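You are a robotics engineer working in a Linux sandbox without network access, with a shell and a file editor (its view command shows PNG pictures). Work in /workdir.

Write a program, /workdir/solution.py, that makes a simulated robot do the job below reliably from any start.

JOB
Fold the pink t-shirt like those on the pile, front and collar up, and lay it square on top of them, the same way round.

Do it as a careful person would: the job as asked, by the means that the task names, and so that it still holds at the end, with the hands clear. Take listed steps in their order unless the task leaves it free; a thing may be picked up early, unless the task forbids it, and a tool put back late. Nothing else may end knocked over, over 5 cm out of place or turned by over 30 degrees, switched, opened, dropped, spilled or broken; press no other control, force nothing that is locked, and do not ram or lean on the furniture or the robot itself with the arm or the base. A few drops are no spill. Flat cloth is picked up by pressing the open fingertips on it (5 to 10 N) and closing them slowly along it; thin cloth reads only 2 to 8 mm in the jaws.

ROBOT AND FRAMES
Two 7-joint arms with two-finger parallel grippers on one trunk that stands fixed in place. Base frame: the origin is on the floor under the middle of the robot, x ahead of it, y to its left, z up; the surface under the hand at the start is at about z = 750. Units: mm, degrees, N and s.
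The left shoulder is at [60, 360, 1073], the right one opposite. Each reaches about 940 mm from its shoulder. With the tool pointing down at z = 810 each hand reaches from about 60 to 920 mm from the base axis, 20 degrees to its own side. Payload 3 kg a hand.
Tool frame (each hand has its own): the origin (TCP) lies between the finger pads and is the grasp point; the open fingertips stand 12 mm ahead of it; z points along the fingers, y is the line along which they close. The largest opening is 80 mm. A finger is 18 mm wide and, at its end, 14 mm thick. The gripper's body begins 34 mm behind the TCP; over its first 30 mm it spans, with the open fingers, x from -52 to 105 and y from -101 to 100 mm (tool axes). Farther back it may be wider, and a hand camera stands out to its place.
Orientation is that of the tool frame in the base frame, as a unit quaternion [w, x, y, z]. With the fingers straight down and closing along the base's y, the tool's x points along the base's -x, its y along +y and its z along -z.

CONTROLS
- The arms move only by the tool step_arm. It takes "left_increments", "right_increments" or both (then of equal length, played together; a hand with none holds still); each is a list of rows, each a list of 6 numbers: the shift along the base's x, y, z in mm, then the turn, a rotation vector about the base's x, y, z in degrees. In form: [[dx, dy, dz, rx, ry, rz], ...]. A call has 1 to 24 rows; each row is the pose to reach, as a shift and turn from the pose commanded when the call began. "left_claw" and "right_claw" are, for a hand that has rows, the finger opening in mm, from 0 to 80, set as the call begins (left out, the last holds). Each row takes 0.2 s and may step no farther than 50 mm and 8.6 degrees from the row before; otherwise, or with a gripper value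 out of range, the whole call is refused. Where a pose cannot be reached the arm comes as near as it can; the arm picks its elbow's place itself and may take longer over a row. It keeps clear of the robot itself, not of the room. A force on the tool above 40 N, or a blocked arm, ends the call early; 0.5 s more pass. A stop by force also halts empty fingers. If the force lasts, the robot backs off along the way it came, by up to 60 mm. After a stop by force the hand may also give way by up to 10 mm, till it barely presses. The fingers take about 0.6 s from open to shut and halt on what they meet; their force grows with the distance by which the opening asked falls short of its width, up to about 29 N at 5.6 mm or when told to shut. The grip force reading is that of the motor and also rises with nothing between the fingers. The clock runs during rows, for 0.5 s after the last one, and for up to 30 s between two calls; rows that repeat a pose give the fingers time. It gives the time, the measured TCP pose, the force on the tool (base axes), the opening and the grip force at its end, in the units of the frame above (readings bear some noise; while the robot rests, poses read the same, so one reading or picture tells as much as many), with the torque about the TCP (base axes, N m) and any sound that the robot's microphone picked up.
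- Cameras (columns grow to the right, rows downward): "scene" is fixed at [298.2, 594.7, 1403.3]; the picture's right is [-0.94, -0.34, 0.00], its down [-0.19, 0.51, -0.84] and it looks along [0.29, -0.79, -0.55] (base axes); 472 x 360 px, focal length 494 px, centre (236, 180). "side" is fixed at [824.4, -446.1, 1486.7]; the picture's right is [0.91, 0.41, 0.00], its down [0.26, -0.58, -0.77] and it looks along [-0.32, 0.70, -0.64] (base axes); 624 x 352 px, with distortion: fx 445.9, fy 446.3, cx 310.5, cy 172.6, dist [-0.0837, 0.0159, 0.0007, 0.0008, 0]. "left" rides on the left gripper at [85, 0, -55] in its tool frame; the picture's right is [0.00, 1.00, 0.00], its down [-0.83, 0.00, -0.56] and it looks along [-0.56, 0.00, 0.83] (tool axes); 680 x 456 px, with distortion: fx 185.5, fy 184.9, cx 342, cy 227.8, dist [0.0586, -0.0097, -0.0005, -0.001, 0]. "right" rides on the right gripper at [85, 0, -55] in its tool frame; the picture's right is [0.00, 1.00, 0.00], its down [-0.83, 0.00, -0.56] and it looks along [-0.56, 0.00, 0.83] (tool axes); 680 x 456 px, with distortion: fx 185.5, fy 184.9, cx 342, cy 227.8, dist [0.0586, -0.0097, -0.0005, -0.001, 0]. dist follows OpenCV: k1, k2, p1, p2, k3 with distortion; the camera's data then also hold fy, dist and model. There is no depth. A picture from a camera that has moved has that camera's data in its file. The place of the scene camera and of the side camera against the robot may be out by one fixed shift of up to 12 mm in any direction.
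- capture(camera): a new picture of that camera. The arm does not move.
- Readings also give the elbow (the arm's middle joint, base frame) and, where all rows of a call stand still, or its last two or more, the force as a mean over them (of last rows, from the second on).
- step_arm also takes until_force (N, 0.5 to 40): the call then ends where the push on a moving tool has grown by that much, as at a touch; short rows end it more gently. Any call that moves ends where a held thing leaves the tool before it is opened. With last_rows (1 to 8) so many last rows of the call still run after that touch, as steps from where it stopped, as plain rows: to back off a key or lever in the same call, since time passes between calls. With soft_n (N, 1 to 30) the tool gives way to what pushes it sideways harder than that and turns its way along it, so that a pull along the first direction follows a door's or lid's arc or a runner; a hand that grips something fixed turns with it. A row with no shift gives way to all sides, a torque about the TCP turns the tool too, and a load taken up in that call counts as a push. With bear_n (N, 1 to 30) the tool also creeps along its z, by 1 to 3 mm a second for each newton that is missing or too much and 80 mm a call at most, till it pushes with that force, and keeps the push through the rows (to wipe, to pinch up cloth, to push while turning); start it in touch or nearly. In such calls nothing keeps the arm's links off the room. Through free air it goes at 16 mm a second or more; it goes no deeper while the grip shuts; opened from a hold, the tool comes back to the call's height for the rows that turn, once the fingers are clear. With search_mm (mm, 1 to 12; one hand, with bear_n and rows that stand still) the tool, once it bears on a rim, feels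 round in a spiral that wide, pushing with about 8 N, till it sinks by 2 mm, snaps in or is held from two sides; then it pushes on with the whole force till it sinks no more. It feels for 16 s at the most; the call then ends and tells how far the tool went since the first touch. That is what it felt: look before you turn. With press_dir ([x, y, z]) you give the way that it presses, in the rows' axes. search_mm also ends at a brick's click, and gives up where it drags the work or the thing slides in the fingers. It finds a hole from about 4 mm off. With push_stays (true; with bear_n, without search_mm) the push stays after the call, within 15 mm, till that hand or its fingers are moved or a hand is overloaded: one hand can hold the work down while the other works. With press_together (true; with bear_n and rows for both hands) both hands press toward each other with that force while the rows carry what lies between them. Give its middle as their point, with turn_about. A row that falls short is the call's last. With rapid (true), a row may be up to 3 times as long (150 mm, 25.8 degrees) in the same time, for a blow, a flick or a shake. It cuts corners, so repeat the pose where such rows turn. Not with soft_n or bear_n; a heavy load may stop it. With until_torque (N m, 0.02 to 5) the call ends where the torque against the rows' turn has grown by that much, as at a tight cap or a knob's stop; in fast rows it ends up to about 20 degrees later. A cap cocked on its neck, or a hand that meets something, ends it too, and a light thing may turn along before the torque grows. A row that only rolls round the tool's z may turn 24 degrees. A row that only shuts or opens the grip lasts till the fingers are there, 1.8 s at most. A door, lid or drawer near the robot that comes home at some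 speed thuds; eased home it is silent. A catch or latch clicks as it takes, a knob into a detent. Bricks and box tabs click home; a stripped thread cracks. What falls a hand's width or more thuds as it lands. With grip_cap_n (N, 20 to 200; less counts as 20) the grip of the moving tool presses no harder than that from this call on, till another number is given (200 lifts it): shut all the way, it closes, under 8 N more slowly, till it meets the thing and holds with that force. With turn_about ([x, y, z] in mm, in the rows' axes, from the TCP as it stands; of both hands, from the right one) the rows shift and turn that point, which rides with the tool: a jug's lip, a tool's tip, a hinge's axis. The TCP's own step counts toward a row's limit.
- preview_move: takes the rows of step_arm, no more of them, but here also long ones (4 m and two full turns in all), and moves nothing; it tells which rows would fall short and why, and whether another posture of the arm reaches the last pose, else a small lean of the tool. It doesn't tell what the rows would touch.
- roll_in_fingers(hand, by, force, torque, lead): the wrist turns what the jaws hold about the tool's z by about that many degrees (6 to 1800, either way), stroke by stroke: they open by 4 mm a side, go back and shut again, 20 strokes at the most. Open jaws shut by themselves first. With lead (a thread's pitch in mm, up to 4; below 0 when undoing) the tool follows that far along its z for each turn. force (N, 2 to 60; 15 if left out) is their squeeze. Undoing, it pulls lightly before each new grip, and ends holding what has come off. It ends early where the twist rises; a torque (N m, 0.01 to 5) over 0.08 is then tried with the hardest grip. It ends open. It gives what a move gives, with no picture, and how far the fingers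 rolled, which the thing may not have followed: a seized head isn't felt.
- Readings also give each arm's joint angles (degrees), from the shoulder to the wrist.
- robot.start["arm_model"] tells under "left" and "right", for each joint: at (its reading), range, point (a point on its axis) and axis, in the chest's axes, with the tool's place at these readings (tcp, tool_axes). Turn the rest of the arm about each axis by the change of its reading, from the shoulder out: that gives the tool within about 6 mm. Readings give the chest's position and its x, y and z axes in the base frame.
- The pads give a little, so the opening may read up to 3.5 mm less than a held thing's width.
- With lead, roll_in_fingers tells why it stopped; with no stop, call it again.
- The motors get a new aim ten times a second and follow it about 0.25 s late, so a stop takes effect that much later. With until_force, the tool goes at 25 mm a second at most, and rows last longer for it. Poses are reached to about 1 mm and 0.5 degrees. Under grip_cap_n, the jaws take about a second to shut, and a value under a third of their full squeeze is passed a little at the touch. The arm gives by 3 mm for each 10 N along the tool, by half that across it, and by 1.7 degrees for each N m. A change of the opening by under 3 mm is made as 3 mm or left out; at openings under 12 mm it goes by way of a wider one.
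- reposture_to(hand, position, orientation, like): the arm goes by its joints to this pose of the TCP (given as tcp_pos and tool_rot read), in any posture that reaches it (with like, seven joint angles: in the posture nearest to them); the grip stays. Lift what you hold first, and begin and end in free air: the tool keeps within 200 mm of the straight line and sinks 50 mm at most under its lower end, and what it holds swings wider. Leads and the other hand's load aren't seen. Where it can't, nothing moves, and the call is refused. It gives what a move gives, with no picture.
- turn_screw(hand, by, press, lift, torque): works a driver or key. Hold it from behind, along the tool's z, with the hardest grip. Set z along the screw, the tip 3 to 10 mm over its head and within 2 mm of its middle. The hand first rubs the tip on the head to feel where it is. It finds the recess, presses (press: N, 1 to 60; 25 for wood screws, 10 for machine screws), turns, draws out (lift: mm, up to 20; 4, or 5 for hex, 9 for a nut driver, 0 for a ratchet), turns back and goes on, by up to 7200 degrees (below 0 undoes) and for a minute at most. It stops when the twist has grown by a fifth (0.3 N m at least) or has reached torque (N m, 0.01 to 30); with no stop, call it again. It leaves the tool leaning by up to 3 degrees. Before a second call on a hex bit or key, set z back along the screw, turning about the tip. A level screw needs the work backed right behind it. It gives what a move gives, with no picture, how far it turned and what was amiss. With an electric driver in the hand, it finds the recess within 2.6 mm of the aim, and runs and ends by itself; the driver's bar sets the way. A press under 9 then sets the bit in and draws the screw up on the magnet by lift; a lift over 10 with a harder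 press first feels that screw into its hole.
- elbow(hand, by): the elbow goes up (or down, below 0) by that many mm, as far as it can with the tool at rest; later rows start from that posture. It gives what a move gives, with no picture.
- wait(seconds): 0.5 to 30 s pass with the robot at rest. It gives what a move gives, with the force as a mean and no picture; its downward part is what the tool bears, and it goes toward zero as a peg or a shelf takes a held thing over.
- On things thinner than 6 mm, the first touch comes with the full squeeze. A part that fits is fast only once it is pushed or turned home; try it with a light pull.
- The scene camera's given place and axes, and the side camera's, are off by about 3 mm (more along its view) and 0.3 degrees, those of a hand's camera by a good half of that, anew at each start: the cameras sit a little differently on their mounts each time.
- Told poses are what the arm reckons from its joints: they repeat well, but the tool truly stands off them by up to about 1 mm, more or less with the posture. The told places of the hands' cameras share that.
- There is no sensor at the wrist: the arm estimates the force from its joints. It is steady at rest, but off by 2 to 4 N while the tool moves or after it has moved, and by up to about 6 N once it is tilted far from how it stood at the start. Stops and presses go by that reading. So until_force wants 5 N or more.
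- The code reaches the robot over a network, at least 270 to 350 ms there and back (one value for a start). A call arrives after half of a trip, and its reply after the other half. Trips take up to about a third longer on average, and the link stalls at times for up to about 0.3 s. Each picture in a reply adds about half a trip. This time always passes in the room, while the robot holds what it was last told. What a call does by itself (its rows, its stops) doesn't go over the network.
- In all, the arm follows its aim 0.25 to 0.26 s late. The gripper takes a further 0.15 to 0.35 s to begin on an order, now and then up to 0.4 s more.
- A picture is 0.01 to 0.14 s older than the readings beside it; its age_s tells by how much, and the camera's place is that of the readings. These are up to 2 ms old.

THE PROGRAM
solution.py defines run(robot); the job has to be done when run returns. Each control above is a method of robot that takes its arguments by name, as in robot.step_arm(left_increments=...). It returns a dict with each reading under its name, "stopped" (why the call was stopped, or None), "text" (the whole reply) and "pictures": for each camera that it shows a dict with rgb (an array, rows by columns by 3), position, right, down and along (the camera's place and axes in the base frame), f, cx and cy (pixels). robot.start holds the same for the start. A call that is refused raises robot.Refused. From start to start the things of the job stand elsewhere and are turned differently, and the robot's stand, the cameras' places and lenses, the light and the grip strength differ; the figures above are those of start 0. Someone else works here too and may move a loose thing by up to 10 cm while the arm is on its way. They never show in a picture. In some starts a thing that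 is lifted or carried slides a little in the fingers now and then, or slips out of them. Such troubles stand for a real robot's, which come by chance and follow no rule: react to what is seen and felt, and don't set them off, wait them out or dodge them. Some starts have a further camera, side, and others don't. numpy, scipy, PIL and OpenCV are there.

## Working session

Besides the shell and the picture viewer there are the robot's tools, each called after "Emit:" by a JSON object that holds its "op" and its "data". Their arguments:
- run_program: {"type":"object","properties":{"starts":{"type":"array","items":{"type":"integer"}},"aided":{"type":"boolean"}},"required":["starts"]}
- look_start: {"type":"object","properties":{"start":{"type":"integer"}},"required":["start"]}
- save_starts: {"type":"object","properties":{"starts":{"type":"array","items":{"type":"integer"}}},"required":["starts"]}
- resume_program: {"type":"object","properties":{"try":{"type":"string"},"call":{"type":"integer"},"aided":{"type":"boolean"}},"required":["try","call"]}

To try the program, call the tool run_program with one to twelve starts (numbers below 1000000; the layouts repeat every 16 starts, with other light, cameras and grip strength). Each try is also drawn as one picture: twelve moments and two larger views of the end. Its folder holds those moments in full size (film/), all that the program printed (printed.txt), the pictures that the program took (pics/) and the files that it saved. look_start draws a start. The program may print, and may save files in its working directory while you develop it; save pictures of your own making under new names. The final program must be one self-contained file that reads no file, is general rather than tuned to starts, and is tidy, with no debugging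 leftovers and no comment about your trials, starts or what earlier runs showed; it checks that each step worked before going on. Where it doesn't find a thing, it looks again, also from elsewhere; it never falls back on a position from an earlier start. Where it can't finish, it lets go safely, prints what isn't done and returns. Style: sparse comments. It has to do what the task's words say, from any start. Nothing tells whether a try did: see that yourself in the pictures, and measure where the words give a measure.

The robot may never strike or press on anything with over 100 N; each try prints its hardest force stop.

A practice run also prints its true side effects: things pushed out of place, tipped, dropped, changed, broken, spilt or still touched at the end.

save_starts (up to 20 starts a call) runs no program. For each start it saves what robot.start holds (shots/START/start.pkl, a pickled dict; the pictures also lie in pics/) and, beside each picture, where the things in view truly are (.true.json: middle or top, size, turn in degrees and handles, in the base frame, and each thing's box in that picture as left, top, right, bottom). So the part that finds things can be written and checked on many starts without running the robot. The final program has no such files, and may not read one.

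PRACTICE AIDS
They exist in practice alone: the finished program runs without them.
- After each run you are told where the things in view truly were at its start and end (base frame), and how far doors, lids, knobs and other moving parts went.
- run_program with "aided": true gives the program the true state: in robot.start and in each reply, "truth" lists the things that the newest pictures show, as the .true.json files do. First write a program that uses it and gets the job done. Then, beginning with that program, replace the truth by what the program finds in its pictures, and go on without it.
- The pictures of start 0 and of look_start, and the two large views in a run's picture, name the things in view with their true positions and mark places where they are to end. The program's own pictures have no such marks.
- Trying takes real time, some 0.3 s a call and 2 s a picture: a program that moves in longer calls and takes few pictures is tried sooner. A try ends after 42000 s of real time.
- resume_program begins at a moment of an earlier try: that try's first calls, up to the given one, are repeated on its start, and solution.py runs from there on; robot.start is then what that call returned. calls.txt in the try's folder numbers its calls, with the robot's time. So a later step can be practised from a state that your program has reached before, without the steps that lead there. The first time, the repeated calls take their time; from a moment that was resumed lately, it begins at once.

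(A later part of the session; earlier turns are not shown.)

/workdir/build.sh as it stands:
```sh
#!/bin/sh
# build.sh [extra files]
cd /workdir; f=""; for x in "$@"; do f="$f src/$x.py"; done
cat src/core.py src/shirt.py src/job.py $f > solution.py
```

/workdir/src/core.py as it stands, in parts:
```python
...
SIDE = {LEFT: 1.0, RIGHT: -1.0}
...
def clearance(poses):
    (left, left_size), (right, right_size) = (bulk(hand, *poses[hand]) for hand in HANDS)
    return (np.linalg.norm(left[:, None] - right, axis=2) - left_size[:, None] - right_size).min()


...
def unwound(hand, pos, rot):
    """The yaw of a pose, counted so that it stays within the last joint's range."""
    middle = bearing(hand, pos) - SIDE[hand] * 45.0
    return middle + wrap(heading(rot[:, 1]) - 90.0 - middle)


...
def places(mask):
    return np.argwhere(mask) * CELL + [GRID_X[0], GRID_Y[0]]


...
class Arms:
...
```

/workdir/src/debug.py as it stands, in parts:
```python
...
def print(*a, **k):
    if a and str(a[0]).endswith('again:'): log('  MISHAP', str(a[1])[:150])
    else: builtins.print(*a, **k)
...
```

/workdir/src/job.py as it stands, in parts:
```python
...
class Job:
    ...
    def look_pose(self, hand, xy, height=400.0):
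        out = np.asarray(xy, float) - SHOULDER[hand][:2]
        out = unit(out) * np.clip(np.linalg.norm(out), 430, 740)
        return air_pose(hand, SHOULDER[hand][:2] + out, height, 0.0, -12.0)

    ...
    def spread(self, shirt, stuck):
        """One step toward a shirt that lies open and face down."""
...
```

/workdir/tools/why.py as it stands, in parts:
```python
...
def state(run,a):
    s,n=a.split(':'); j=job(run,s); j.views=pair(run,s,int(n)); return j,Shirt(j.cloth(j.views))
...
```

```bash
cd /workdir; sed -n 340,680p src/job.py
```

```text
        left, right = max((points, points[::-1]), key=lambda pair: table.pair_reach(*pair, LOW_REACH))
        if table.pair_reach(left, right, LOW_REACH - 5) < -5 or min(table.space(left), table.space(right)) < -8:
            return None
        return {LEFT: left, RIGHT: right}

    def spread(self, shirt, stuck):
        """One step toward a shirt that lies open and face down."""
        mask = shirt.mask
        if stuck or self.tangled or area(mask) < 5e4 or len(self.lays) > 5:
            return self.open_out(self.pick_up_corner(mask), 2)
        hems, sleeves = ([shirt.corner(mirrored(point, side)) for side in (1, -1)] for point in (HEM, SLEEVE))
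        hem = self.share(hems)
        if hem and 255 < np.linalg.norm(hem[LEFT] - hem[RIGHT]) < 345:
            return self.lay_by_hem(hem, shirt.edge.mean(axis=0), self.front_up(mask) or area(mask) < 1.1e5)
        pairs = [("sleeves", self.share(sleeves))]
        if shirt.error < 8 and area(mask) < 1e5:
            pairs += [("diagonal", self.share([hems[i], sleeves[1 - i]])) for i in (0, 1)]
        else:
            pairs.append(("corners", self.corner_pair(mask, *SIDE_SPAN)))
        pairs.append(("sleeves", self.corner_pair(mask, *SLEEVE_SPAN)))
        for name, pair in pairs:
            if pair and self.lays[-1:] != [name]:
                return self.lay_by_corners(mask, pair, name)
        return self.open_out(self.pick_up_corner(mask), 2)

    def lay_by_corners(self, mask, pair, name):
        self.lays.append(name)
        self.pinch({h: tip_grip(mask, pair[h]) for h in HANDS})
        return self.stretch_and_lay(480.0 if name == "sleeves" else 552.0)

    def corner_pair(self, mask, shortest, longest):
        """The sharpest two free corners that lie this far apart, other than the two just let go."""
        def just_held(tip):
            return any(np.linalg.norm(tip - held) < 110 for held in self.tips)

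        found = sharp_corners(mask)
        rated = [(pointed + 30 * sum(np.linalg.norm(tip - other) < 130 for other, _ in found), tip)
                 for tip, pointed in found]
        pairs = sorted(itertools.combinations(rated, 2), key=lambda pair: pair[0][0] + pair[1][0])
        shared = (self.share([a, b]) for (_, a), (_, b) in pairs
                  if shortest < np.linalg.norm(a - b) < longest and not (just_held(a) and just_held(b)))
        return next(filter(None, shared), None)

    def ready(self, trunk):
        if trunk.error > 4.8 or trunk.scale.min() < 0.92 or self.front_up(trunk.mask):
            return False
        if min(side * trunk.sleeve_end(side)[1] for side in (1, -1)) < (175 if "hem" in self.lays else 215):
            return False
        return min(self.folding_margins(trunk.place)) > -35

    # ---- folding

    def fold(self, folds, top, land, arch, sweep, centre, bow=0.0):
        """Carry one or two grips from where their cloth belongs over to their goals, and look at the result."""
        plans, pair_reach = [], self.table.pair_reach
        for hands in ([HANDS, HANDS[::-1]] if len(folds) == 2 else [[LEFT], [RIGHT]]):
            grips, goals, yaws, paths = {}, {}, {}, {}
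            for hand, (grip, start, goal), (other, _, _) in zip(hands, folds, folds[::-1]):
                grips[hand], goals[hand] = grip, goal
                yaws[hand] = easy_yaw(hand, grip.xy, grip.ridge, 0.0, goal, None if other is grip else other.xy)
                yaw = unwound(hand, grip.xy, press_pose(hand, grip.xy, top, yaws[hand], grip.tilt)[1])
                halfway = (goal - start) / 2
                crest = 14 + arch * np.linalg.norm(halfway)
                paths[hand] = [air_pose(hand, start + halfway * (1 - np.cos(np.pi * s)) + bow * np.sin(np.pi * s),
                                        top + s * (land - top) + crest * np.sin(np.pi * s) ** 0.7,
                                        yaw + s * (yaws[hand] - yaw), grip.tilt)
                               for s in np.arange(0.125, 1.01, 0.125).clip(max=0.9999)]
                paths[hand].append(air_pose(hand, goal + sweep * unit(goal - start), land + 2, yaws[hand], grip.tilt))
            margin = self.table.path_reach(hand, grip.xy, goal) if other is grip else min(
                pair_reach(grips[LEFT].xy, grips[RIGHT].xy, PINCH_REACH),
                pair_reach(goals[LEFT], goals[RIGHT], LOW_REACH))
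            plans.append((margin, grips, yaws, [{h: paths[h][i] for h in hands} for i in range(9)]))
        margin, grips, yaws, legs = max(plans, key=lambda plan: plan[0])
        if margin < -30:
            raise Mishap("the fold is out of reach")
        idle = {h: self.look_pose(h, centre + [-60, SIDE[h] * 400]) for h in HANDS if h not in grips}
        self.pinch(grips, yaws, top, idle, unit(folds[0][2] - folds[0][1]))
        self.move([(legs[0], 25), *legs[1:-1]])
        self.check_hold(grips)
        return self.let_go(centre, list(grips), 26, legs[-1])

    def sleeve_fold(self, trunk, side, crease):
        """A sleeve that trails toward the collar is first drawn out to where it belongs."""
        from_side, _, opening = SLEEVE_FOLD
        along, out = trunk.sleeve_end(side) * [1, side]
        trailing = max(along - SLEEVE[0], 0.0)
        grip = Grip(trunk.place(along, side * (out - from_side)), trunk.angle, opening)
        along, out = along - trailing, max(out, min(out + 1.1 * trailing, SLEEVE[1] - 5)) - from_side
        goal = trunk.place(along + SLEEVE_SHIFT, side * (2 * (crease + SLEEVE_TAKEUP) - out))
        return grip, trunk.place(along, side * out), goal

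    def hem_fold(self, trunk, side, crease, hem):
        from_side, from_end, opening = HEM_FOLD
        grip = Grip(trunk.hem_corner(side) + turned((from_end, -side * from_side), trunk.angle), trunk.angle, opening)
        goal = trunk.place(hem[0] + from_end, side * (2 * (crease + HEM_TAKEUP) - side * hem[1] + from_side))
        return grip, grip.xy, goal

    def fold_side(self, trunk, side, crease, hem, land):
        """The sleeve, drawn low across the back, turns the whole side over; a hem that stays behind follows."""
        bow = -SLEEVE_BOW * direction(trunk.angle)
        trunk.see(self.fold([self.sleeve_fold(trunk, side, crease)], 3.0, land, SLEEVE_ARCH, 35.0, trunk.centre, bow))
        if side * trunk.side(side, 85, 55) > crease + 30:
            raise Mishap("the sleeve did not stay folded")
        if side * trunk.side(side, -160, 50) > crease + 21:
            trunk.see(self.fold([self.hem_fold(trunk, side, crease, hem)], 3.0, 20.0, 0.7, 1.0, trunk.centre))

    def fold_sides(self, trunk):
        first = min((1, -1), key=lambda side: side * trunk.sleeve_end(side)[1])
        hems = {side: (trunk.end(-1, side * 110), side * HEM[1] * trunk.scale[1]) for side in (1, -1)}
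        for side, land in ((first, 16.0), (-first, 24.0)):
            self.fold_side(trunk, side, self.pile.size[1] / 2, hems[side], land)
        strip = Slab(trunk.mask, trunk.angle)
        if strip.length < 385 or abs(strip.width - self.pile.size[1]) > 28 or strip.fill < 0.9:
            raise Mishap("the sides are not folded straight")
        return strip

    def fold_half(self, strip):
        """Fold the hem over toward the collar; the packet's length runs from the crease to the collar."""
        from_side, from_end, opening = END_FOLD
        crease = strip.length / 2 - self.pile.size[0] + 6 - HALF_TAKEUP
        left, right = (strip.side(side, 28 - strip.length / 2) for side in (1, -1))
        half = max((left - right) / 2 - from_side, 58.0)
        if left - right < 136:
            raise Mishap("the hem is bunched")
        folds = []
        for across in (half, -half):
            along = strip.end(-1, (left + right) / 2 + 0.85 * across) + from_end
            grip = Grip(strip.place(along, (left + right) / 2 + across), strip.angle + 90, opening, 16.0)
            folds.append((grip, grip.xy, strip.place(2 * crease - along, across)))
        packet = Slab(self.fold(folds, 6.0, 36.0, 0.4, 35.0, strip.place(crease + 100, 0)), strip.angle)
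        if np.abs(packet.size - self.pile.size).max() > 32 or packet.overhang > 28 or packet.fill < 0.85:
            raise Mishap("the hem is not folded square")
        return packet

    # ---- stacking

    def stack(self, packet):
        """Lift the packet by its crease and cuffs and draw it onto the pile collar first, which turns it face up."""
        pile, depth = self.pile, np.clip(packet.length - COLLAR_TO_CUFFS, 62.0, 78.0)
        opening = min(depth + 9, 80.0)
        middle = np.mean([packet.side(side, 35 - packet.length / 2) for side in (1, -1)])
        grip = Grip(packet.place(packet.end(-1) + depth - opening / 2, middle), packet.angle + 90, opening)
        hang, ahead = packet.length - depth + 27, direction(packet.angle)
        last = depth - 4 - packet.length / 2
        first, top = last + hang + DRAW, Pile.HEIGHT + hang + 20
        hand = min(HANDS, key=lambda h: max(radius(h, pile.place(first, 0)), radius(h, grip.xy)))
        nearer = 0.0
        if radius(hand, pile.place(first, 0)) > LAY_REACH + 40:
            _, hand, nearer = min((abs(y) + 9 * max(radius(h, pile.place(first, y)) - LAY_REACH, 0), h, y)
                                  for h in HANDS for y in np.arange(-330.0, 331.0, 10.0))

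        def strain(plan):
            yaw, swing = plan
            return abs(swing) / 20 + max(twist(hand, grip.xy, yaw), twist(hand, pile.place(last, nearer), yaw + swing))

        yaw, swing = min(((wrap(grip.ridge, 180.0) + a, wrap(pile.angle - packet.angle + 180) + b)
                          for a in (-180, 0, 180) for b in (-360, 0, 360)), key=strain)
        self.pinch({hand: grip}, {hand: yaw}, 10.0, self.aside(OTHER[hand], grip.xy), ahead)
        legs = [({hand: air_pose(hand, grip.xy + 15 * ahead, 50, yaw)}, 25),
                ({hand: air_pose(hand, grip.xy + 0.7 * hang * ahead, top + 20, yaw)}, 45)]
        if nearer:
            waiting = air_pose(hand, pile.place(60, nearer + SIDE[hand] * 360), top + 20, yaw + swing / 2)
            self.move([*legs, {hand: waiting}], stride=55)
            self.check_hold([hand])
            self.draw_pile(OTHER[hand], nearer)
            swing, pile = swing + wrap(self.pile.angle - pile.angle), self.pile
            legs = [self.aside(OTHER[hand], pile.centre)]

        def above(along, height):
            return {hand: air_pose(hand, pile.place(along, 0), height, yaw + swing)}

        self.move([*legs, (above(first, top + 20), 40), 1], stride=60)
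        self.check_hold([hand])
        self.move([7, above(first, top - 10), above(last + 30, Pile.HEIGHT + 34),
                   (above(last, Pile.HEIGHT + 20), 15)], stride=36)
        end = above(last - UNCURL, Pile.HEIGHT + STROKE)
        self.move([1, (above(last - 20, Pile.HEIGHT + STROKE - 2), 12), (end, 18),
                   ({hand: raised(end[hand], 60)}, 35)], {hand: 50})
        return hand

    def stroke(self, hand):
        """Stroke the roll that the grip has left out toward the crease."""
        yaw = easy_yaw(hand, self.pile.centre, self.pile.angle)
        start, end = (air_pose(hand, self.pile.place(along, 0), Pile.HEIGHT + STROKE, yaw) for along in (-14, -135))
        self.move([{hand: raised(start, 60)}, ({hand: start}, 30), ({hand: end}, 20), ({hand: raised(end, 60)}, 40)],
                  {hand: 80}, 100)

    def flaws(self, hand):
        """What keeps the shirt on the pile from being neatly folded and square on it."""
        pile, view, pair = self.pile, self.view_from_above(self.pile.centre, Pile.HEIGHT + 14, hand), []
        for across in (50, -50):
            self.move([{hand: self.look_pose(hand, pile.centre + [20, across], 240)}], stride=100)
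            pair.append(self.arms.picture(hand))
        self.views = [view]
        packet = Slab(self.cloth(self.views), pile.angle)
        points = turned(places(packet.mask) - pile.centre, -pile.angle)
        edges = np.abs(np.percentile(points, [0.3, 99.7], axis=0)) - pile.size / 2
        bare = turned(places(opened(view.teal & grown(packet.mask, 60), 4)) - packet.centre, -packet.angle)
        uncovered = (np.abs(bare) - packet.size / 2).max(initial=0)
        shares_of_limit = {
            "its size differs from the pile's": np.abs(packet.size - pile.size).max() / 24,
            "it is not square on the pile": max(np.abs(edges).max() / 25, uncovered / 25,
                                                abs(wrap(packet.angle - pile.angle)) / 9),
            "a part of it sticks out": max(packet.overhang / 15, (1 - packet.fill) / 0.14),
            "it is not smooth": max(packet.furrows(view) / 0.2, (packet.crest(pair) - Pile.HEIGHT) / 58,
                                    packet.print_hidden(view) / 0.2),
            "its collar is not in the middle": abs(packet.collar_offset(view)) / 28,
            "its front is not up": 1 - self.front_up(packet.mask)}
        allowed = 0.82 if self.arms.time < FUSSY_UNTIL else 0.96
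        return [flaw for flaw, share in shares_of_limit.items() if share > allowed]

    # ---- a pile that is out of reach

    def draw_pile(self, hand, shift):
        """Slide the pile sideways with the fingertips on its top."""
        arms, pile, xy = self.arms, self.pile, self.pile.place(-62, 0)
        pose = leaning_pose(hand, xy, Pile.HEIGHT + 2, bearing(hand, xy))
        self.move([{hand: raised(pose, 200)}, {hand: raised(pose, 60)}, ({hand: raised(pose, 10)}, 25)],
                  {hand: 80}, 100)
        arms.move([({hand: raised(pose, -15)}, 5)], until_force=6)
        self.home = pile.centre if self.home is None else self.home
        arms.move([5, ({hand: arms.shifted(hand, [*turned((0, shift), pile.angle), 0])}, 15)],
                  bear_n=14, press_dir=[0, 0, -1])
        self.move([{hand: arms.shifted(hand, [0, 0, 90])}])
        self.find_pile(pile.place(0, shift), hand)
        if np.linalg.norm(self.pile.centre - pile.place(0, shift)) > 45:
            raise Mishap("the pile did not come along")

    def push_pile(self, back):
        """Push the pile by the side of its lowest shirt."""
        hand = max(HANDS, key=lambda h: direction(bearing(h, self.home)) @ back)
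        side = self.pile.centre - (self.pile.size[1] / 2 + 5) * unit(back)
        poses = [leaning_pose(hand, side + ahead * unit(back), 6, heading(back))
                 for ahead in np.arange(-45, np.linalg.norm(back), 4)]
        end = max(poses, key=lambda pose: pose[0][:2] @ unit(back) + 9 * min(slack(hand, *pose) - 3, 0))
        clear = (end[0] - [*(60 * unit(back)), 0], end[1])
        self.move([self.aside(OTHER[hand], self.home), {hand: raised(poses[0], 220)}, {hand: raised(poses[0], 50)}],
                  {hand: 80}, 100)
        self.move([({hand: poses[0]}, 20), ({hand: end}, 14), ({hand: clear}, 25), {hand: raised(clear, 150)}])
        return hand

    def return_pile(self):
        for _ in range(3):
            view = self.view_from_above(self.home, Pile.HEIGHT, self.push_pile(self.home - self.pile.centre))
            top = biggest(opened(view.teal | view.pink, 10), drawn(self.pile.corners() - self.pile.centre + self.home))
            if not top.any():
                break
            self.pile.centre = places(top).mean(axis=0)
            if np.linalg.norm(self.pile.centre - self.home) < 28:
                self.home = None
                return
        raise Trouble("the pile is not back in its place")

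    # ---- the whole

    def set_down(self):
        """Lower whatever the hands hold onto the free table, open them and take them up and apart."""
        arms, holders = self.arms, self.holders()
        if holders:
            middle = np.mean([arms.pos(h)[:2] for h in holders], axis=0)
            place = self.table.roomy_place(middle)
            goals = {h: (arms.pos(h)[:2] + place - middle, arms.yaw(h)) for h in holders}
            for height in (520, 110):
                arms.move([{**self.aside(OTHER[holders[0]], place),
                            **{h: air_pose(h, xy, height, yaw) for h, (xy, yaw) in goals.items()}}])
        arms.move([1, {h: arms.shifted(h, [0, 0, 40]) for h in HANDS}], dict.fromkeys(HANDS, 46))
        for hand in HANDS:
            here = arms.pos(hand)[:2]
            away = unit(here - arms.pos(OTHER[hand])[:2]) + unit(SHOULDER[hand][:2] + [400, 0] - here)
            arms.move([{hand: arms.shifted(hand, [*(50 * away), 70])}])

    def recover(self, again):
        arms, holders = self.arms, self.holders()
        if holders and not again and self.home is None:
            return self.open_out(holders[0], 1)
        if holders or again or min(arms.pos(h)[2] for h in HANDS) < TABLE_Z + 250:
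            self.set_down()
        return self.look(self.spot)

    def make_room(self, mask):
        """Get the shirt off a pile that was drawn near, and out of the way of the hand that pushes the pile back."""
        if (mask & grown(self.pile.mask, 130)).any():
            self.put_down(self.pick_up(mask), self.pile.centre - 400 * unit(self.home - self.pile.centre))
        self.find_pile(self.pile.centre)
        self.return_pile()
        self.find_pile(self.pile.centre)
        return self.look(self.spot)

    def finish(self, hand):
        self.stroke(hand)
        flaws = self.flaws(hand)
        if self.home is not None and (not flaws or self.arms.time > REFOLD_UNTIL):
            self.return_pile()
        if flaws and self.arms.time > REFOLD_UNTIL:
            raise Trouble("the pink t-shirt lies on the pile, but " + " and ".join(flaws))
        return flaws

    def work(self):
        mask, mishaps = self.survey(), 0
        self.find_pile(self.teal_spot(self.views))
        while mishaps < 8:
            try:
                if mask is None:
                    mask = self.recover(mishaps > 1)
                if area(mask) < 8000:
                    mask = self.find_shirt()
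                if self.home is not None:
                    mask = self.make_room(mask)
                shirt = Shirt(mask)
                trunk = Trunk(shirt)
                if mishaps < 2 and self.ready(trunk):
                    self.tangled = True
                    packet = self.fold_half(self.fold_sides(trunk))
                    self.find_pile(self.pile.centre)
                    flaws = self.finish(self.stack(packet))
                    if not flaws:
                        return
                    print("Folding again:", " and ".join(flaws))
                    mask = self.cloth(self.views)
                elif self.arms.time > SPREAD_UNTIL:
                    raise Trouble("the pink t-shirt could not be spread out for folding")
                else:
                    mask = self.spread(shirt, mishaps > 1)
                mishaps = 0
            except Mishap as mishap:
                print("Starting again:", mishap)
                mask, mishaps = None, mishaps + 1 + isinstance(mishap, Blocked)
        raise Trouble("the arms cannot get at the pink t-shirt")


def run(robot):
    job = Job(robot)
    try:
        job.work()
    except (Trouble, Mishap, robot.Refused) as trouble:
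        print("Not done:", trouble)
        job.set_down()
```

```bash
cd /workdir; cat tools/why.py tools/meet.py tools/dry.py; cat tools/pa.py tools/shares.py tools/finals.py; cat src/debug.py src/ghost.py src/var1.py; nproc
```

```text
# why.py RUN start:call ... : the spreading decision on the pictures of a clean run
import sys,os; sys.path.insert(0,'/workdir/tools')
from story import captures, load_pic, glob, pickle
from dry import Fake
exec(''.join(open('/workdir/src/%s.py'%n).read() for n in('core','shirt','job')))
JOBS={}
def pair(run,s,n):
    C={c[0]:c[2] for c in captures(run,s)}; return [View(load_pic(C[k])) for k in (n-1,n)]
def job(run,s):
    if (run,s) not in JOBS:
        j=Job(Fake(int(s))); d='/workdir/runs/%s_start%s/pics/'%(run,s)
        j.table=j.arms.table=Table([View(load_pic(d+'000_%s.png'%h)) for h in HANDS]+pair(run,s,3))
        j.pile=Pile.seen_in(View(load_pic(captures(run,s)[2][2]),32)); JOBS[run,s]=j
    return JOBS[run,s]
def state(run,a):
    s,n=a.split(':'); j=job(run,s); j.views=pair(run,s,int(n)); return j,Shirt(j.cloth(j.views))
if __name__=='__main__':
  for a in sys.argv[2:]:
    j,sh=state(sys.argv[1],a); m=sh.mask
    print(a,'err %.1f area %d'%(sh.error,area(m)/1e3),'crease',sh.crease.round(),'corners',[(t.round().astype(int).tolist(),int(g)) for t,g in sharp_corners(m)])
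    for name,p in(('hem',HEM),('slv',SLEEVE)):
        c=[sh.corner(mirrored(p,side)) for side in(1,-1)]
        print('    ',name,[(sh.place(mirrored(p,side)).round().astype(int).tolist(),None if x is None else x.round().astype(int).tolist()) for side,x in zip((1,-1),c)],
          '' if any(x is None for x in c) else 'margin %d dist %d'%(max(j.table.pair_reach(*c,860),j.table.pair_reach(*c[::-1],860)),np.linalg.norm(c[0]-c[1])))
import sys; sys.path.insert(0,'/workdir/tools')
import why; from why import *
j,sh=state('025','201:154')
j.arms.pose={h:j.look_pose(h,np.array([620,-250])+[15,SIDE[h]*180]) for h in HANDS}
old=Arms.move
def mv(s,legs,jaws=None,stride=47.0,**k):
    rows=s.rows(legs,stride); print([int(clearance(r)) for r in rows]); print({h:(rows[-1][h][0].round(),round(unwound(h,*rows[-1][h])),rows[-1][h][1][:,2].round(2)) for h in HANDS}); raise SystemExit
Arms.move=mv
j.spread(sh)
# dry run of solution.py against a fake robot that only checks the call format
import sys, runpy, numpy as np
sys.path.insert(0,'/workdir/tools')
from common import *
from scipy.spatial.transform import Rotation as Rot
class Fake:
    class Refused(Exception): pass
    def __init__(s,n):
        s.pile={0:(540,-415),12:(540,-415),1:(640,-415),2:(540,-664),3:(540,-664),5:(540,-714),6:(590,-614),7:(540,-614),9:(590,-664),10:(490,-614),11:(490,-614),14:(490,-614),13:(640,-614),15:(640,-664),4:(958,-53),8:(887,-124)}[n%16]; n%=16; s.start=start(n); s.start['truth']=list(truth(n).values()); s.st={k:v for k,v in s.start.items() if k not in('pictures',)}
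    def step_arm(s,**a):
        k=3 if a.get('rapid') else 1; n=set()
        for h in('left','right'):
            if h+'_increments' not in a: assert h+'_claw' not in a; continue
            rows=np.array(a[h+'_increments']); assert 1<=len(rows)<=24; n.add(len(rows))
            P=np.vstack([np.zeros(6),rows])
            assert np.linalg.norm(np.diff(P[:,:3],axis=0),axis=1).max()<=50*k
            Rr=Rot.from_rotvec(P[:,3:],degrees=True); assert np.degrees((Rr[1:]*Rr[:-1].inv()).magnitude()).max()<=8.6*k
            s.st[h+'_tcp_pos']=list(np.array(s.st[h+'_tcp_pos'])+rows[-1,:3])
            q=s.st[h+'_tool_rot']; q=(Rr[-1]*Rot.from_quat(q[1:]+q[:1])).as_quat(); s.st[h+'_tool_rot']=[q[3],q[0],q[1],q[2]]
            if h+'_claw' in a: s.st[h+'_finger_gap']=max(3,a[h+'_claw'])
        assert len(n)==1
        s.st['t']+=0.2*n.pop()+0.85
        return dict(s.st)
    def preview_move(s,**a): return {'text':'ok'}
    def capture(s,camera,**k):
        s.st['t']+=.5
        return dict(stopped=None,truth=s.start['truth'],pictures=s.start['pictures'])
if __name__=='__main__':
    import os
    for n in sys.argv[1:]: os.environ['START']=n; runpy.run_path('/workdir/solution.py')['run'](Fake(int(n)))
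import sys,pickle
exec(''.join(open('/workdir/src/%s.py'%n).read() for n in('core','shirt','job')))
for o in pickle.load(open('/workdir/v/finals.pkl','rb')):
    v=View(o['pic'],54); m=biggest(closed(opened(v.pink&~v.wood,3),4),o['pile']['mask']); p=Slab(m,o['pile']['angle'])
    print(o['name'][1:7],'%.2f'%(p.print_hidden(v)/0.2),end='; ')
import sys,pickle; sys.path.insert(0,'/workdir/tools')
from ends import flat, sheet
exec(''.join(open('/workdir/src/%s.py'%n).read() for n in('core','shirt','job')))
ims=[];names=[]
for o in pickle.load(open('/workdir/v/finals.pkl','rb')):
    pile=Pile.__new__(Pile); pile.__dict__=o['pile']; v=View(o['pic'],54)
    m=biggest(closed(opened(v.pink&~v.wood,3),4),pile.mask); p=Slab(m,pile.angle)
    pr=biggest(closed(v.printed&m,8)); P=turned(places(pr)-p.centre,-p.angle)
    w=np.ptp(np.percentile(P[:,1],[.5,99.5])); r=depth_inside(pr).max()
    sh=cv2.GaussianBlur(np.log(v.rgb[...,0]+4.0),(0,0),0.7); inner=depth_inside(pr)>5
    lev=np.median(sh[inner]); flat_=np.where(inner,np.minimum(sh,lev),lev).astype(np.float32)
    bh=cv2.morphologyEx(flat_,cv2.MORPH_BLACKHAT,disc(10))
    print(o['name'],'fur %.2f col %3d crest %3s | print w %d r %d area %d bh %.2f'%(p.furrows(v),p.collar_offset(v),int(p.crest(o['pair'])-40) if len(o['pair'])==2 else '',w,r,area(pr),np.percentile(bh[inner],97)),'size',(p.size-pile.size).round(),'fill %.2f over %d'%(p.fill,p.overhang))
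    ims.append(flat(o['pic'],pile.centre,pile.angle,804,290,1.3)); names.append(o['name'])
cv2.imwrite('/workdir/v/a.png',sheet(ims,9,200,names))
# finals.py: cache (name, pile, view picture, stereo pair) of every inspection
import sys,re,os; sys.path.insert(0,'/workdir/tools')
from story import captures, load_pic, glob, pickle
exec(''.join(open('/workdir/src/%s.py'%n).read() for n in('core','shirt','job')))
out=[]
for d in sorted(glob.glob('/workdir/runs/02[0135-9]_*')+glob.glob('/workdir/runs/03*')):
    run,s=d.split('/')[-1].split('_start'); C=captures(run,s); pile=None
    for i,(n,t,f) in enumerate(C):
        if i+1<len(C) and C[i+1][0]==n+1 or i and C[i-1][0]==n-1: continue
        p=load_pic(f)
        if abs(p['position'][2]-1140)>70: continue
        q=None
        try: q=Pile.seen_in(View(p,32))
        except Mishap: pass
        if q: pile=q; continue
        if pile is None: continue
        v=View(p,54)
        if area(v.pink&pile.mask)>2e4 and area(v.printed&grown(pile.mask,10))>500 and t>120 and not(out and out[-1]['d']==d and t-out[-1]['t']<30):
            two=[load_pic(c[2]) for c in C[i+1:i+3] if c[1]-t<6]
            out.append(dict(name='%s/%s:%d'%(run,s,n),d=d,t=t,pile={k:v for k,v in pile.__dict__.items()},pic=p,pair=two))
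pickle.dump(out,open('/workdir/v/finals.pkl','wb')); print([o['name'] for o in out])


import re, os, time, pickle, sys, traceback
START = int((re.findall(r'start(\d+)', os.getcwd()) or [os.environ.get('START', 0)])[-1])
REAL = 'runs' in os.getcwd()
LOG = open('log.txt', 'w') if REAL else sys.stdout
def log(*a): print(*[str(np.round(x, 1).tolist()).replace(', ', ',').replace('.0,', ',').replace('.0]', ']') if isinstance(x, (np.ndarray, np.floating, float)) else x for x in a], file=LOG, flush=True)
class Cap(BaseException): pass
class Spy:
    cap = 1e9; peek = False; prev = ''
    def __init__(s, robot):
        s.r = robot; s.start = robot.start; s.Refused = robot.Refused; s.t = robot.start.get('t', 0); s.shirt = None; s.n = 0; s.last = robot.start
        s.note(robot.start)
    def note(s, r):
        for t in r.get('truth') or []:
            if 'pink' in t['name']: s.shirt = t
    def where(s):
        f = sys._getframe(2); names = []
        while f and f.f_code.co_name not in ('work', 'run'):
            if f.f_code.co_name not in ('move', 'wrapped', 'picture', '<listcomp>', 'step_arm'): names.append(f.f_code.co_name)
            f = f.f_back
        return '<'.join(names[:2])
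    def step_arm(s, **a):
        if s.t > s.cap: raise Cap()
        hs = [h for h in HANDS if h + '_increments' in a]; w = s.where()
        if s.peek:
            opening = [h for h in hs if a.get(h + '_claw', 0) > 0 and s.last[h + '_finger_gap'] < 28]
            for cam in s.peek(w, opening, s.prev): s.capture(cam, 'peek')
        s.prev = w
        t = time.time(); r = s.r.step_arm(**a); s.n += 1; s.last = r
        log('#%d %s t=%.1f +%.1f %dr %.0fs' % (s.n, w, r['t'], r['t'] - s.t, len(a[hs[0] + '_increments']), time.time() - t),
            ' | '.join('%s %s f%s g%.1f j3=%d' % (h[0], np.round(r[h + '_tcp_pos']).astype(int).tolist(), np.round(r[h + '_force']).astype(int).tolist(), r[h + '_finger_gap'], r[h + '_joint angles'][2]) for h in hs).replace(', ', ','), (r['stopped'] or '')[:110])
        s.t = r['t']; return r
    def preview_move(s, **a):
        r = s.r.preview_move(**a); s.n += 1; log('#%d preview' % s.n, r['text'][:260].replace('\n', ' ')); return r
    def reposture_to(s, **a):
        s.n += 1
        try: r = s.r.reposture_to(**a)
        except s.Refused as e: log('reposture refused', str(e)[:150]); raise
        log('#%d reposture' % s.n, a['hand'], r['t'] - s.t, np.array(r[a['hand'] + '_joint angles'])); s.t = r['t']; s.last = r; return r
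    def capture(s, camera, tag='cap'):
        r = s.r.capture(camera=camera); s.n += 1; s.note(r)
        if camera not in r['pictures']: return r
        if REAL: pickle.dump((r['pictures'][camera], s.shirt), open('%s%03d_%s.pkl' % (tag, s.n, camera), 'wb'))
        if s.shirt and r.get('truth') and (camera != 'left' or 'flaws' in s.where()):
            log('#%d %s' % (s.n, tag), camera, np.array(s.shirt['own_corners']), 'neck', np.array(s.shirt['neck']), 'open', str(s.shirt['lies_open']), 'top', s.shirt['top_z'])
        return r
    def __getattr__(s, k): return getattr(s.r, k)
def after(cls, name, fn):
    old = getattr(cls, name)
    def wrapped(self, *a, **k):
        r = old(self, *a, **k); fn(self, r, *a); return r
    setattr(cls, name, wrapped)
after(Shirt, '__init__', lambda s, r, *a: log('  SHIRT err', s.error, s.centre, s.angle, 'scale', s.scale * 100, 'crease', s.crease, 'area', area(s.mask) / 1e3))
after(Trunk, '__init__', lambda s, r, *a: log('  TRUNK err', s.error, s.centre, s.angle, 'scale', s.scale * 100))
after(Slab, '__init__', lambda s, r, *a: isinstance(s, Pile) or log('  SLAB', s.centre, 'angle', s.angle, 'LxW', s.length, s.width, 'over', s.overhang, 'fill', s.fill * 100))
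after(Pile, '__init__', lambda s, r, *a: log('  PILE', s.centre, 'angle', s.angle, 'LxW', s.length, s.width))
after(Table, 'best_place', lambda s, r, *a: log('  place', r[0], r[1], r[2]))
after(Job, 'front_up', lambda s, r, *a: log('  front', r))
after(Job, 'sleeve_fold', lambda s, r, *a: log('  sleeve', a[1], r[0].xy, r[1], r[2]))
after(Job, 'hem_fold', lambda s, r, *a: log('  hemfold', a[1], r[0].xy, r[1], r[2]))
import builtins
def print(*a, **k):
    if a and str(a[0]).endswith('again:'): log('  MISHAP', str(a[1])[:150])
    else: builtins.print(*a, **k)
def run(robot):
    robot = Spy(robot); setup(robot); t = time.time()
    try: robot.job = Job(robot); robot.job.work(); end = 'done'
    except Trouble as e: end = 'trouble ' + str(e)
    except Cap: end = 'cap'
    except Exception: end = 'crash'; log(traceback.format_exc())
    log(end); print(end, round(robot.t), round(time.time() - t))
after(Job, 'flaws', lambda s, r, *a: log('  FLAWS', r))
after(Slab, 'furrows', lambda s, r, *a: log('  furrows', r * 100))
after(Job, 'lay_by_corners', lambda s, r, *a: log('  laid', a[2]))

# free-air rehearsal: the cloth is imagined, the arms are real
import copy
def setup(spy):
    global TABLE_Z
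    rng = np.random.default_rng(START); G = {'front': (START // 16) % 2 == 1, 'mask': None}
    if START >= 64: return probe(spy)
    def return_pile(s):
        s.view_from_above(s.home, 40, s.push_pile(s.home - s.pile.centre)); s.pile.centre, s.home = s.home, None
    Job.return_pile = return_pile
    variant(); TAIL = [150, 300, 250][START % 3]
    def shape(centre, angle, creases):
        pts = places(Shirt.DEPTH > 0) - Shirt.ANCHOR
        for c in creases: pts = Shirt.creased(pts, c)
        m = np.zeros(Shirt.DEPTH.shape, bool); ij = np.round(cells(centre + turned(pts, angle))).astype(int)
        m[ij[:, 0].clip(0, m.shape[0] - 1), ij[:, 1].clip(0, m.shape[1] - 1)] = True
        return closed(m, 4)
    old_place = Table.best_place
    def bp(s, *a):
        r = old_place(s, *a); G['place'] = r; return r
    Table.best_place = bp
    real_cloth, real_survey, real_pile = Job.cloth, Job.survey, Job.find_pile
    def cloth(s, views):
        w = [f.name for f in traceback.extract_stack()]
        if 'survey' in w: return real_cloth(s, views)
        _, c, a = G['place']
        if 'take_lowest_point' in w: return drawn(c + turned([(TAIL, 0), (TAIL + 70, 70), (590, 70), (590, -70), (TAIL + 70, -70)], a))
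        if 'put_down' in w or 'make_room' in w: return drawn(s.spot + [(90, 90), (90, -90), (-90, -90), (-90, 90)])
        if 'stretch_and_lay' in w: return shape(c + turned((-85, 0), a), a + 4, [(0, 90)])
        if 'lay_by_hem' in w: G['front'] = False; G['cr'] = []; return shape(c, a, [])
        if 'fold_side' in w:
            G['n'] = G.get('n', 0) + 1
            G['cr'].append((G['side'] * 90, 88))
            return shape(c, a, G['cr'])
        if 'fold_half' in w: return shape(c, a, G['cr'] + [(180, 16) if G['in'] @ direction(a) > 0 else (0, -16)])
        return drawn(s.pile.centre + rng.uniform(-5, 5, 2) + turned([(110, 90), (110, -90), (-110, -90), (-110, 90)], s.pile.angle + rng.uniform(-3, 3)))
    Slab.furrows = lambda s, v: G.setdefault('fu', [0.0] * 9 + [0.5, 0.5] * (START // 32)).pop()
    Job.cloth = cloth; Job.front_up = lambda s, m: G['front'] or any(f.name == 'flaws' for f in traceback.extract_stack())
    fs, fo = Job.fold_side, Job.fold
    def fold_side(s, shirt, side, *a): G['side'] = side; return fs(s, shirt, side, *a)
    def fold(s, folds, *a): G['in'] = folds[0][2] - folds[0][0].xy; return fo(s, folds, *a)
    Job.fold_side, Job.fold = fold_side, fold
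    after(View, '__init__', lambda v, r, *a: any(f.name == 'flaws' for f in traceback.extract_stack()) and v.teal.fill(False))
    spy.cap = 175
    Slab.crest = lambda s, p: 80; Slab.collar_offset = lambda s, v: 0
    def find_pile(s, near=None, hand=None):
        if s.pile is not None:
            s.view_from_above(near, 30, hand); s.pile = copy.copy(s.pile); s.pile.centre = np.array(near); s.pile.mask = drawn(s.pile.corners())
        if s.pile is None:
            try: real_pile(s, near)
            except Trouble:
                if REAL: raise
                s.pile = Pile.__new__(Pile); s.pile.centre = np.array(spy.r.pile[:2]); s.pile.angle = 46.0 if START % 16 in (4, 8) else 1.0; s.pile.size = np.array([221., 186]); s.pile.mask = drawn(s.pile.centre + [(105, 86), (105, -86), (-105, -86), (-105, 86)])
            global at
            at = lambda xy, height: np.array([xy[0], xy[1], TABLE_Z + height + (72 if REAL else 0)])
    Job.find_pile = find_pile
    Arms.force = lambda s, h: np.array([0, 0, 8.0])
    Arms.gap = lambda s, h: max(4.0, s.last[h + '_finger_gap'])
    mv = Arms.move
    def move(s, legs, *a, **k):
        if 'until_force' in k: legs = [({h: s.shifted(h, (0.2 if START % 2 else 0.01) * (p[0] - s.pos(h))) for h, p in legs[0][0].items()}, 5)]; k = {}
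        bad = [(h, np.round(r[h][0]), round(slack(h, *r[h]))) for r in s.rows(legs, 40) for h in HANDS if slack(h, *r[h]) < 0]
        if bad: log('  SLACK', min(bad, key=lambda b: b[2]))
        why = mv(s, legs, *a, **k)
        if why: log('  WHY', why[:100], {h: np.array(s.last[h + '_joint angles']).round().tolist() for h in HANDS})
        if why and 'force' in why: raise Cap()
    Arms.move = move

def piles(s, tag):
    r = s.arms.robot.capture(camera=RIGHT); r2 = s.arms.robot.capture(camera=LEFT)
    log(tag, [(t['name'][7:12], t['centre'], t['yaw'], t['tilt']) for t in r['truth'] + r2['truth'] if 'folded teal' in t['name']])
def probe(spy):
    def work(s):
        s.survey(); s.find_pile(s.teal_spot(s.views)); piles(s, 'before')
        s.draw_pile(RIGHT, 90.0); piles(s, 'dragged')
        s.return_pile(); piles(s, 'pushed')
    Job.work = work; spy.cap = 70

def variant(): pass
2
```

```bash
cd /workdir; sed -i 's#packet.print_hidden(view) / 0.2)#packet.print_hidden(view) / 0.18)#' src/job.py
cat > tools/pick.py <<'E'
# pick.py RUN start:call ... : which spreading step is chosen, and whether its first move passes the clearance check
import sys; sys.path.insert(0,'/workdir/tools')
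import why; from why import *
class Stop(Exception): pass
for a in sys.argv[2:]:
  for stuck in (False,True):
    j,sh=state(sys.argv[1],a); j.lays=[]; j.tips=[]
    c=places(sh.mask).mean(axis=0)
    j.arms.pose={h:j.look_pose(h,c+[15,SIDE[h]*180]) for h in HANDS}
    def mv(s,legs,jaws=None,stride=47.0,**k):
        import traceback
        rows=s.rows(legs,stride); print(a,'stuck' if stuck else '     ',[f.name for f in traceback.extract_stack()][1:-1],j.lays,'clear',int(min(clearance(r) for r in rows)),{h:(rows[-1][h][0].round().tolist(),round(unwound(h,*rows[-1][h]))) for h in HANDS}); raise Stop
    Arms.move=mv
    try: j.spread(sh,stuck)
    except Stop: pass
E
python tools/pick.py 025 193:49 193:68 196:141 201:32 201:154
```

```text
193:49       ['spread', 'lay_by_corners', 'pinch', 'press'] ['sleeves'] clear 169 {'left': ([628.0, 108.0, 762.0], -46), 'right': ([832.0, -260.0, 762.0], 109)}
193:49 stuck ['spread', 'pick_up_corner', 'pinch', 'press'] [] clear 170 {'left': ([857.0, 230.0, 764.0], -117), 'right': ([768.0, -148.0, 1162.0], 0)}
193:68       ['spread', 'lay_by_corners', 'pinch', 'press'] ['sleeves'] clear 163 {'left': ([863.0, 228.0, 764.0], -119), 'right': ([641.0, -125.0, 762.0], 54)}
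193:68 stuck ['spread', 'pick_up_corner', 'pinch', 'press'] [] clear 176 {'left': ([760.0, 121.0, 1162.0], -1), 'right': ([847.0, -261.0, 763.0], 104)}
196:141       ['spread', 'lay_by_corners', 'pinch', 'press'] ['corners'] clear 65 {'left': ([696.0, 477.0, 762.0], -83), 'right': ([467.0, 260.0, 762.0], 164)}
196:141 stuck ['spread', 'pick_up_corner', 'pinch', 'press'] [] clear 204 {'left': ([779.0, 58.0, 762.0], -44), 'right': ([753.0, -334.0, 1162.0], 0)}
201:32       ['spread', 'lay_by_corners', 'pinch', 'press'] ['corners'] clear 126 {'left': ([479.0, -184.0, 762.0], 5), 'right': ([660.0, -453.0, 762.0], 72)}
201:32 stuck ['spread', 'pick_up_corner', 'pinch', 'press'] [] clear 193 {'left': ([617.0, -88.0, 1162.0], 0), 'right': ([660.0, -453.0, 762.0], 72)}
201:154       ['spread', 'lay_by_hem', 'pinch', 'press'] [] clear -4 {'left': ([785.0, -67.0, 764.0], -164), 'right': ([557.0, -130.0, 762.0], 16)}
201:154 stuck ['spread', 'pick_up_corner', 'pinch', 'press'] [] clear 203 {'left': ([553.0, -123.0, 762.0], -38), 'right': ([502.0, -492.0, 1162.0], 0)}
```

```bash
cd /workdir; ./build.sh debug var1 ghost; for n in 0 4 33 37; do timeout 500 python tools/dry.py $n 2>&1 | tail -2; done; ./build.sh; awk 'length>120' solution.py | wc -l; python -m pyflakes solution.py 2>&1 | head; wc -l solution.py; timeout 100 python tools/dry.py 3 | tail -3
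```

```text
cap
cap 177 5
cap
cap 179 4
cap
cap 177 5
cap
cap 176 5
0
python3.13: No module named pyflakes
1425 solution.py
Not done: the pink t-shirt could not be spread out for folding
```

```bash
cd /workdir; python - <<'E'
import ast,re,collections
s=open('solution.py').read(); t=ast.parse(s)
names=set()
for n in ast.walk(t):
    if isinstance(n,(ast.FunctionDef,ast.ClassDef)): names.add(n.name)
    elif isinstance(n,ast.Name) and isinstance(n.ctx,ast.Store): names.add(n.id)
    elif isinstance(n,ast.Attribute) and isinstance(n.ctx,ast.Store): names.add(n.attr)
    elif isinstance(n,ast.arg): names.add(n.arg)
print([n for n in names if len(re.findall(r'\b%s\b'%n,s))<2])
E
cp solution.py src/solution_028.py; cp src/job.py src/job_028.py
```

```text
['run']
```

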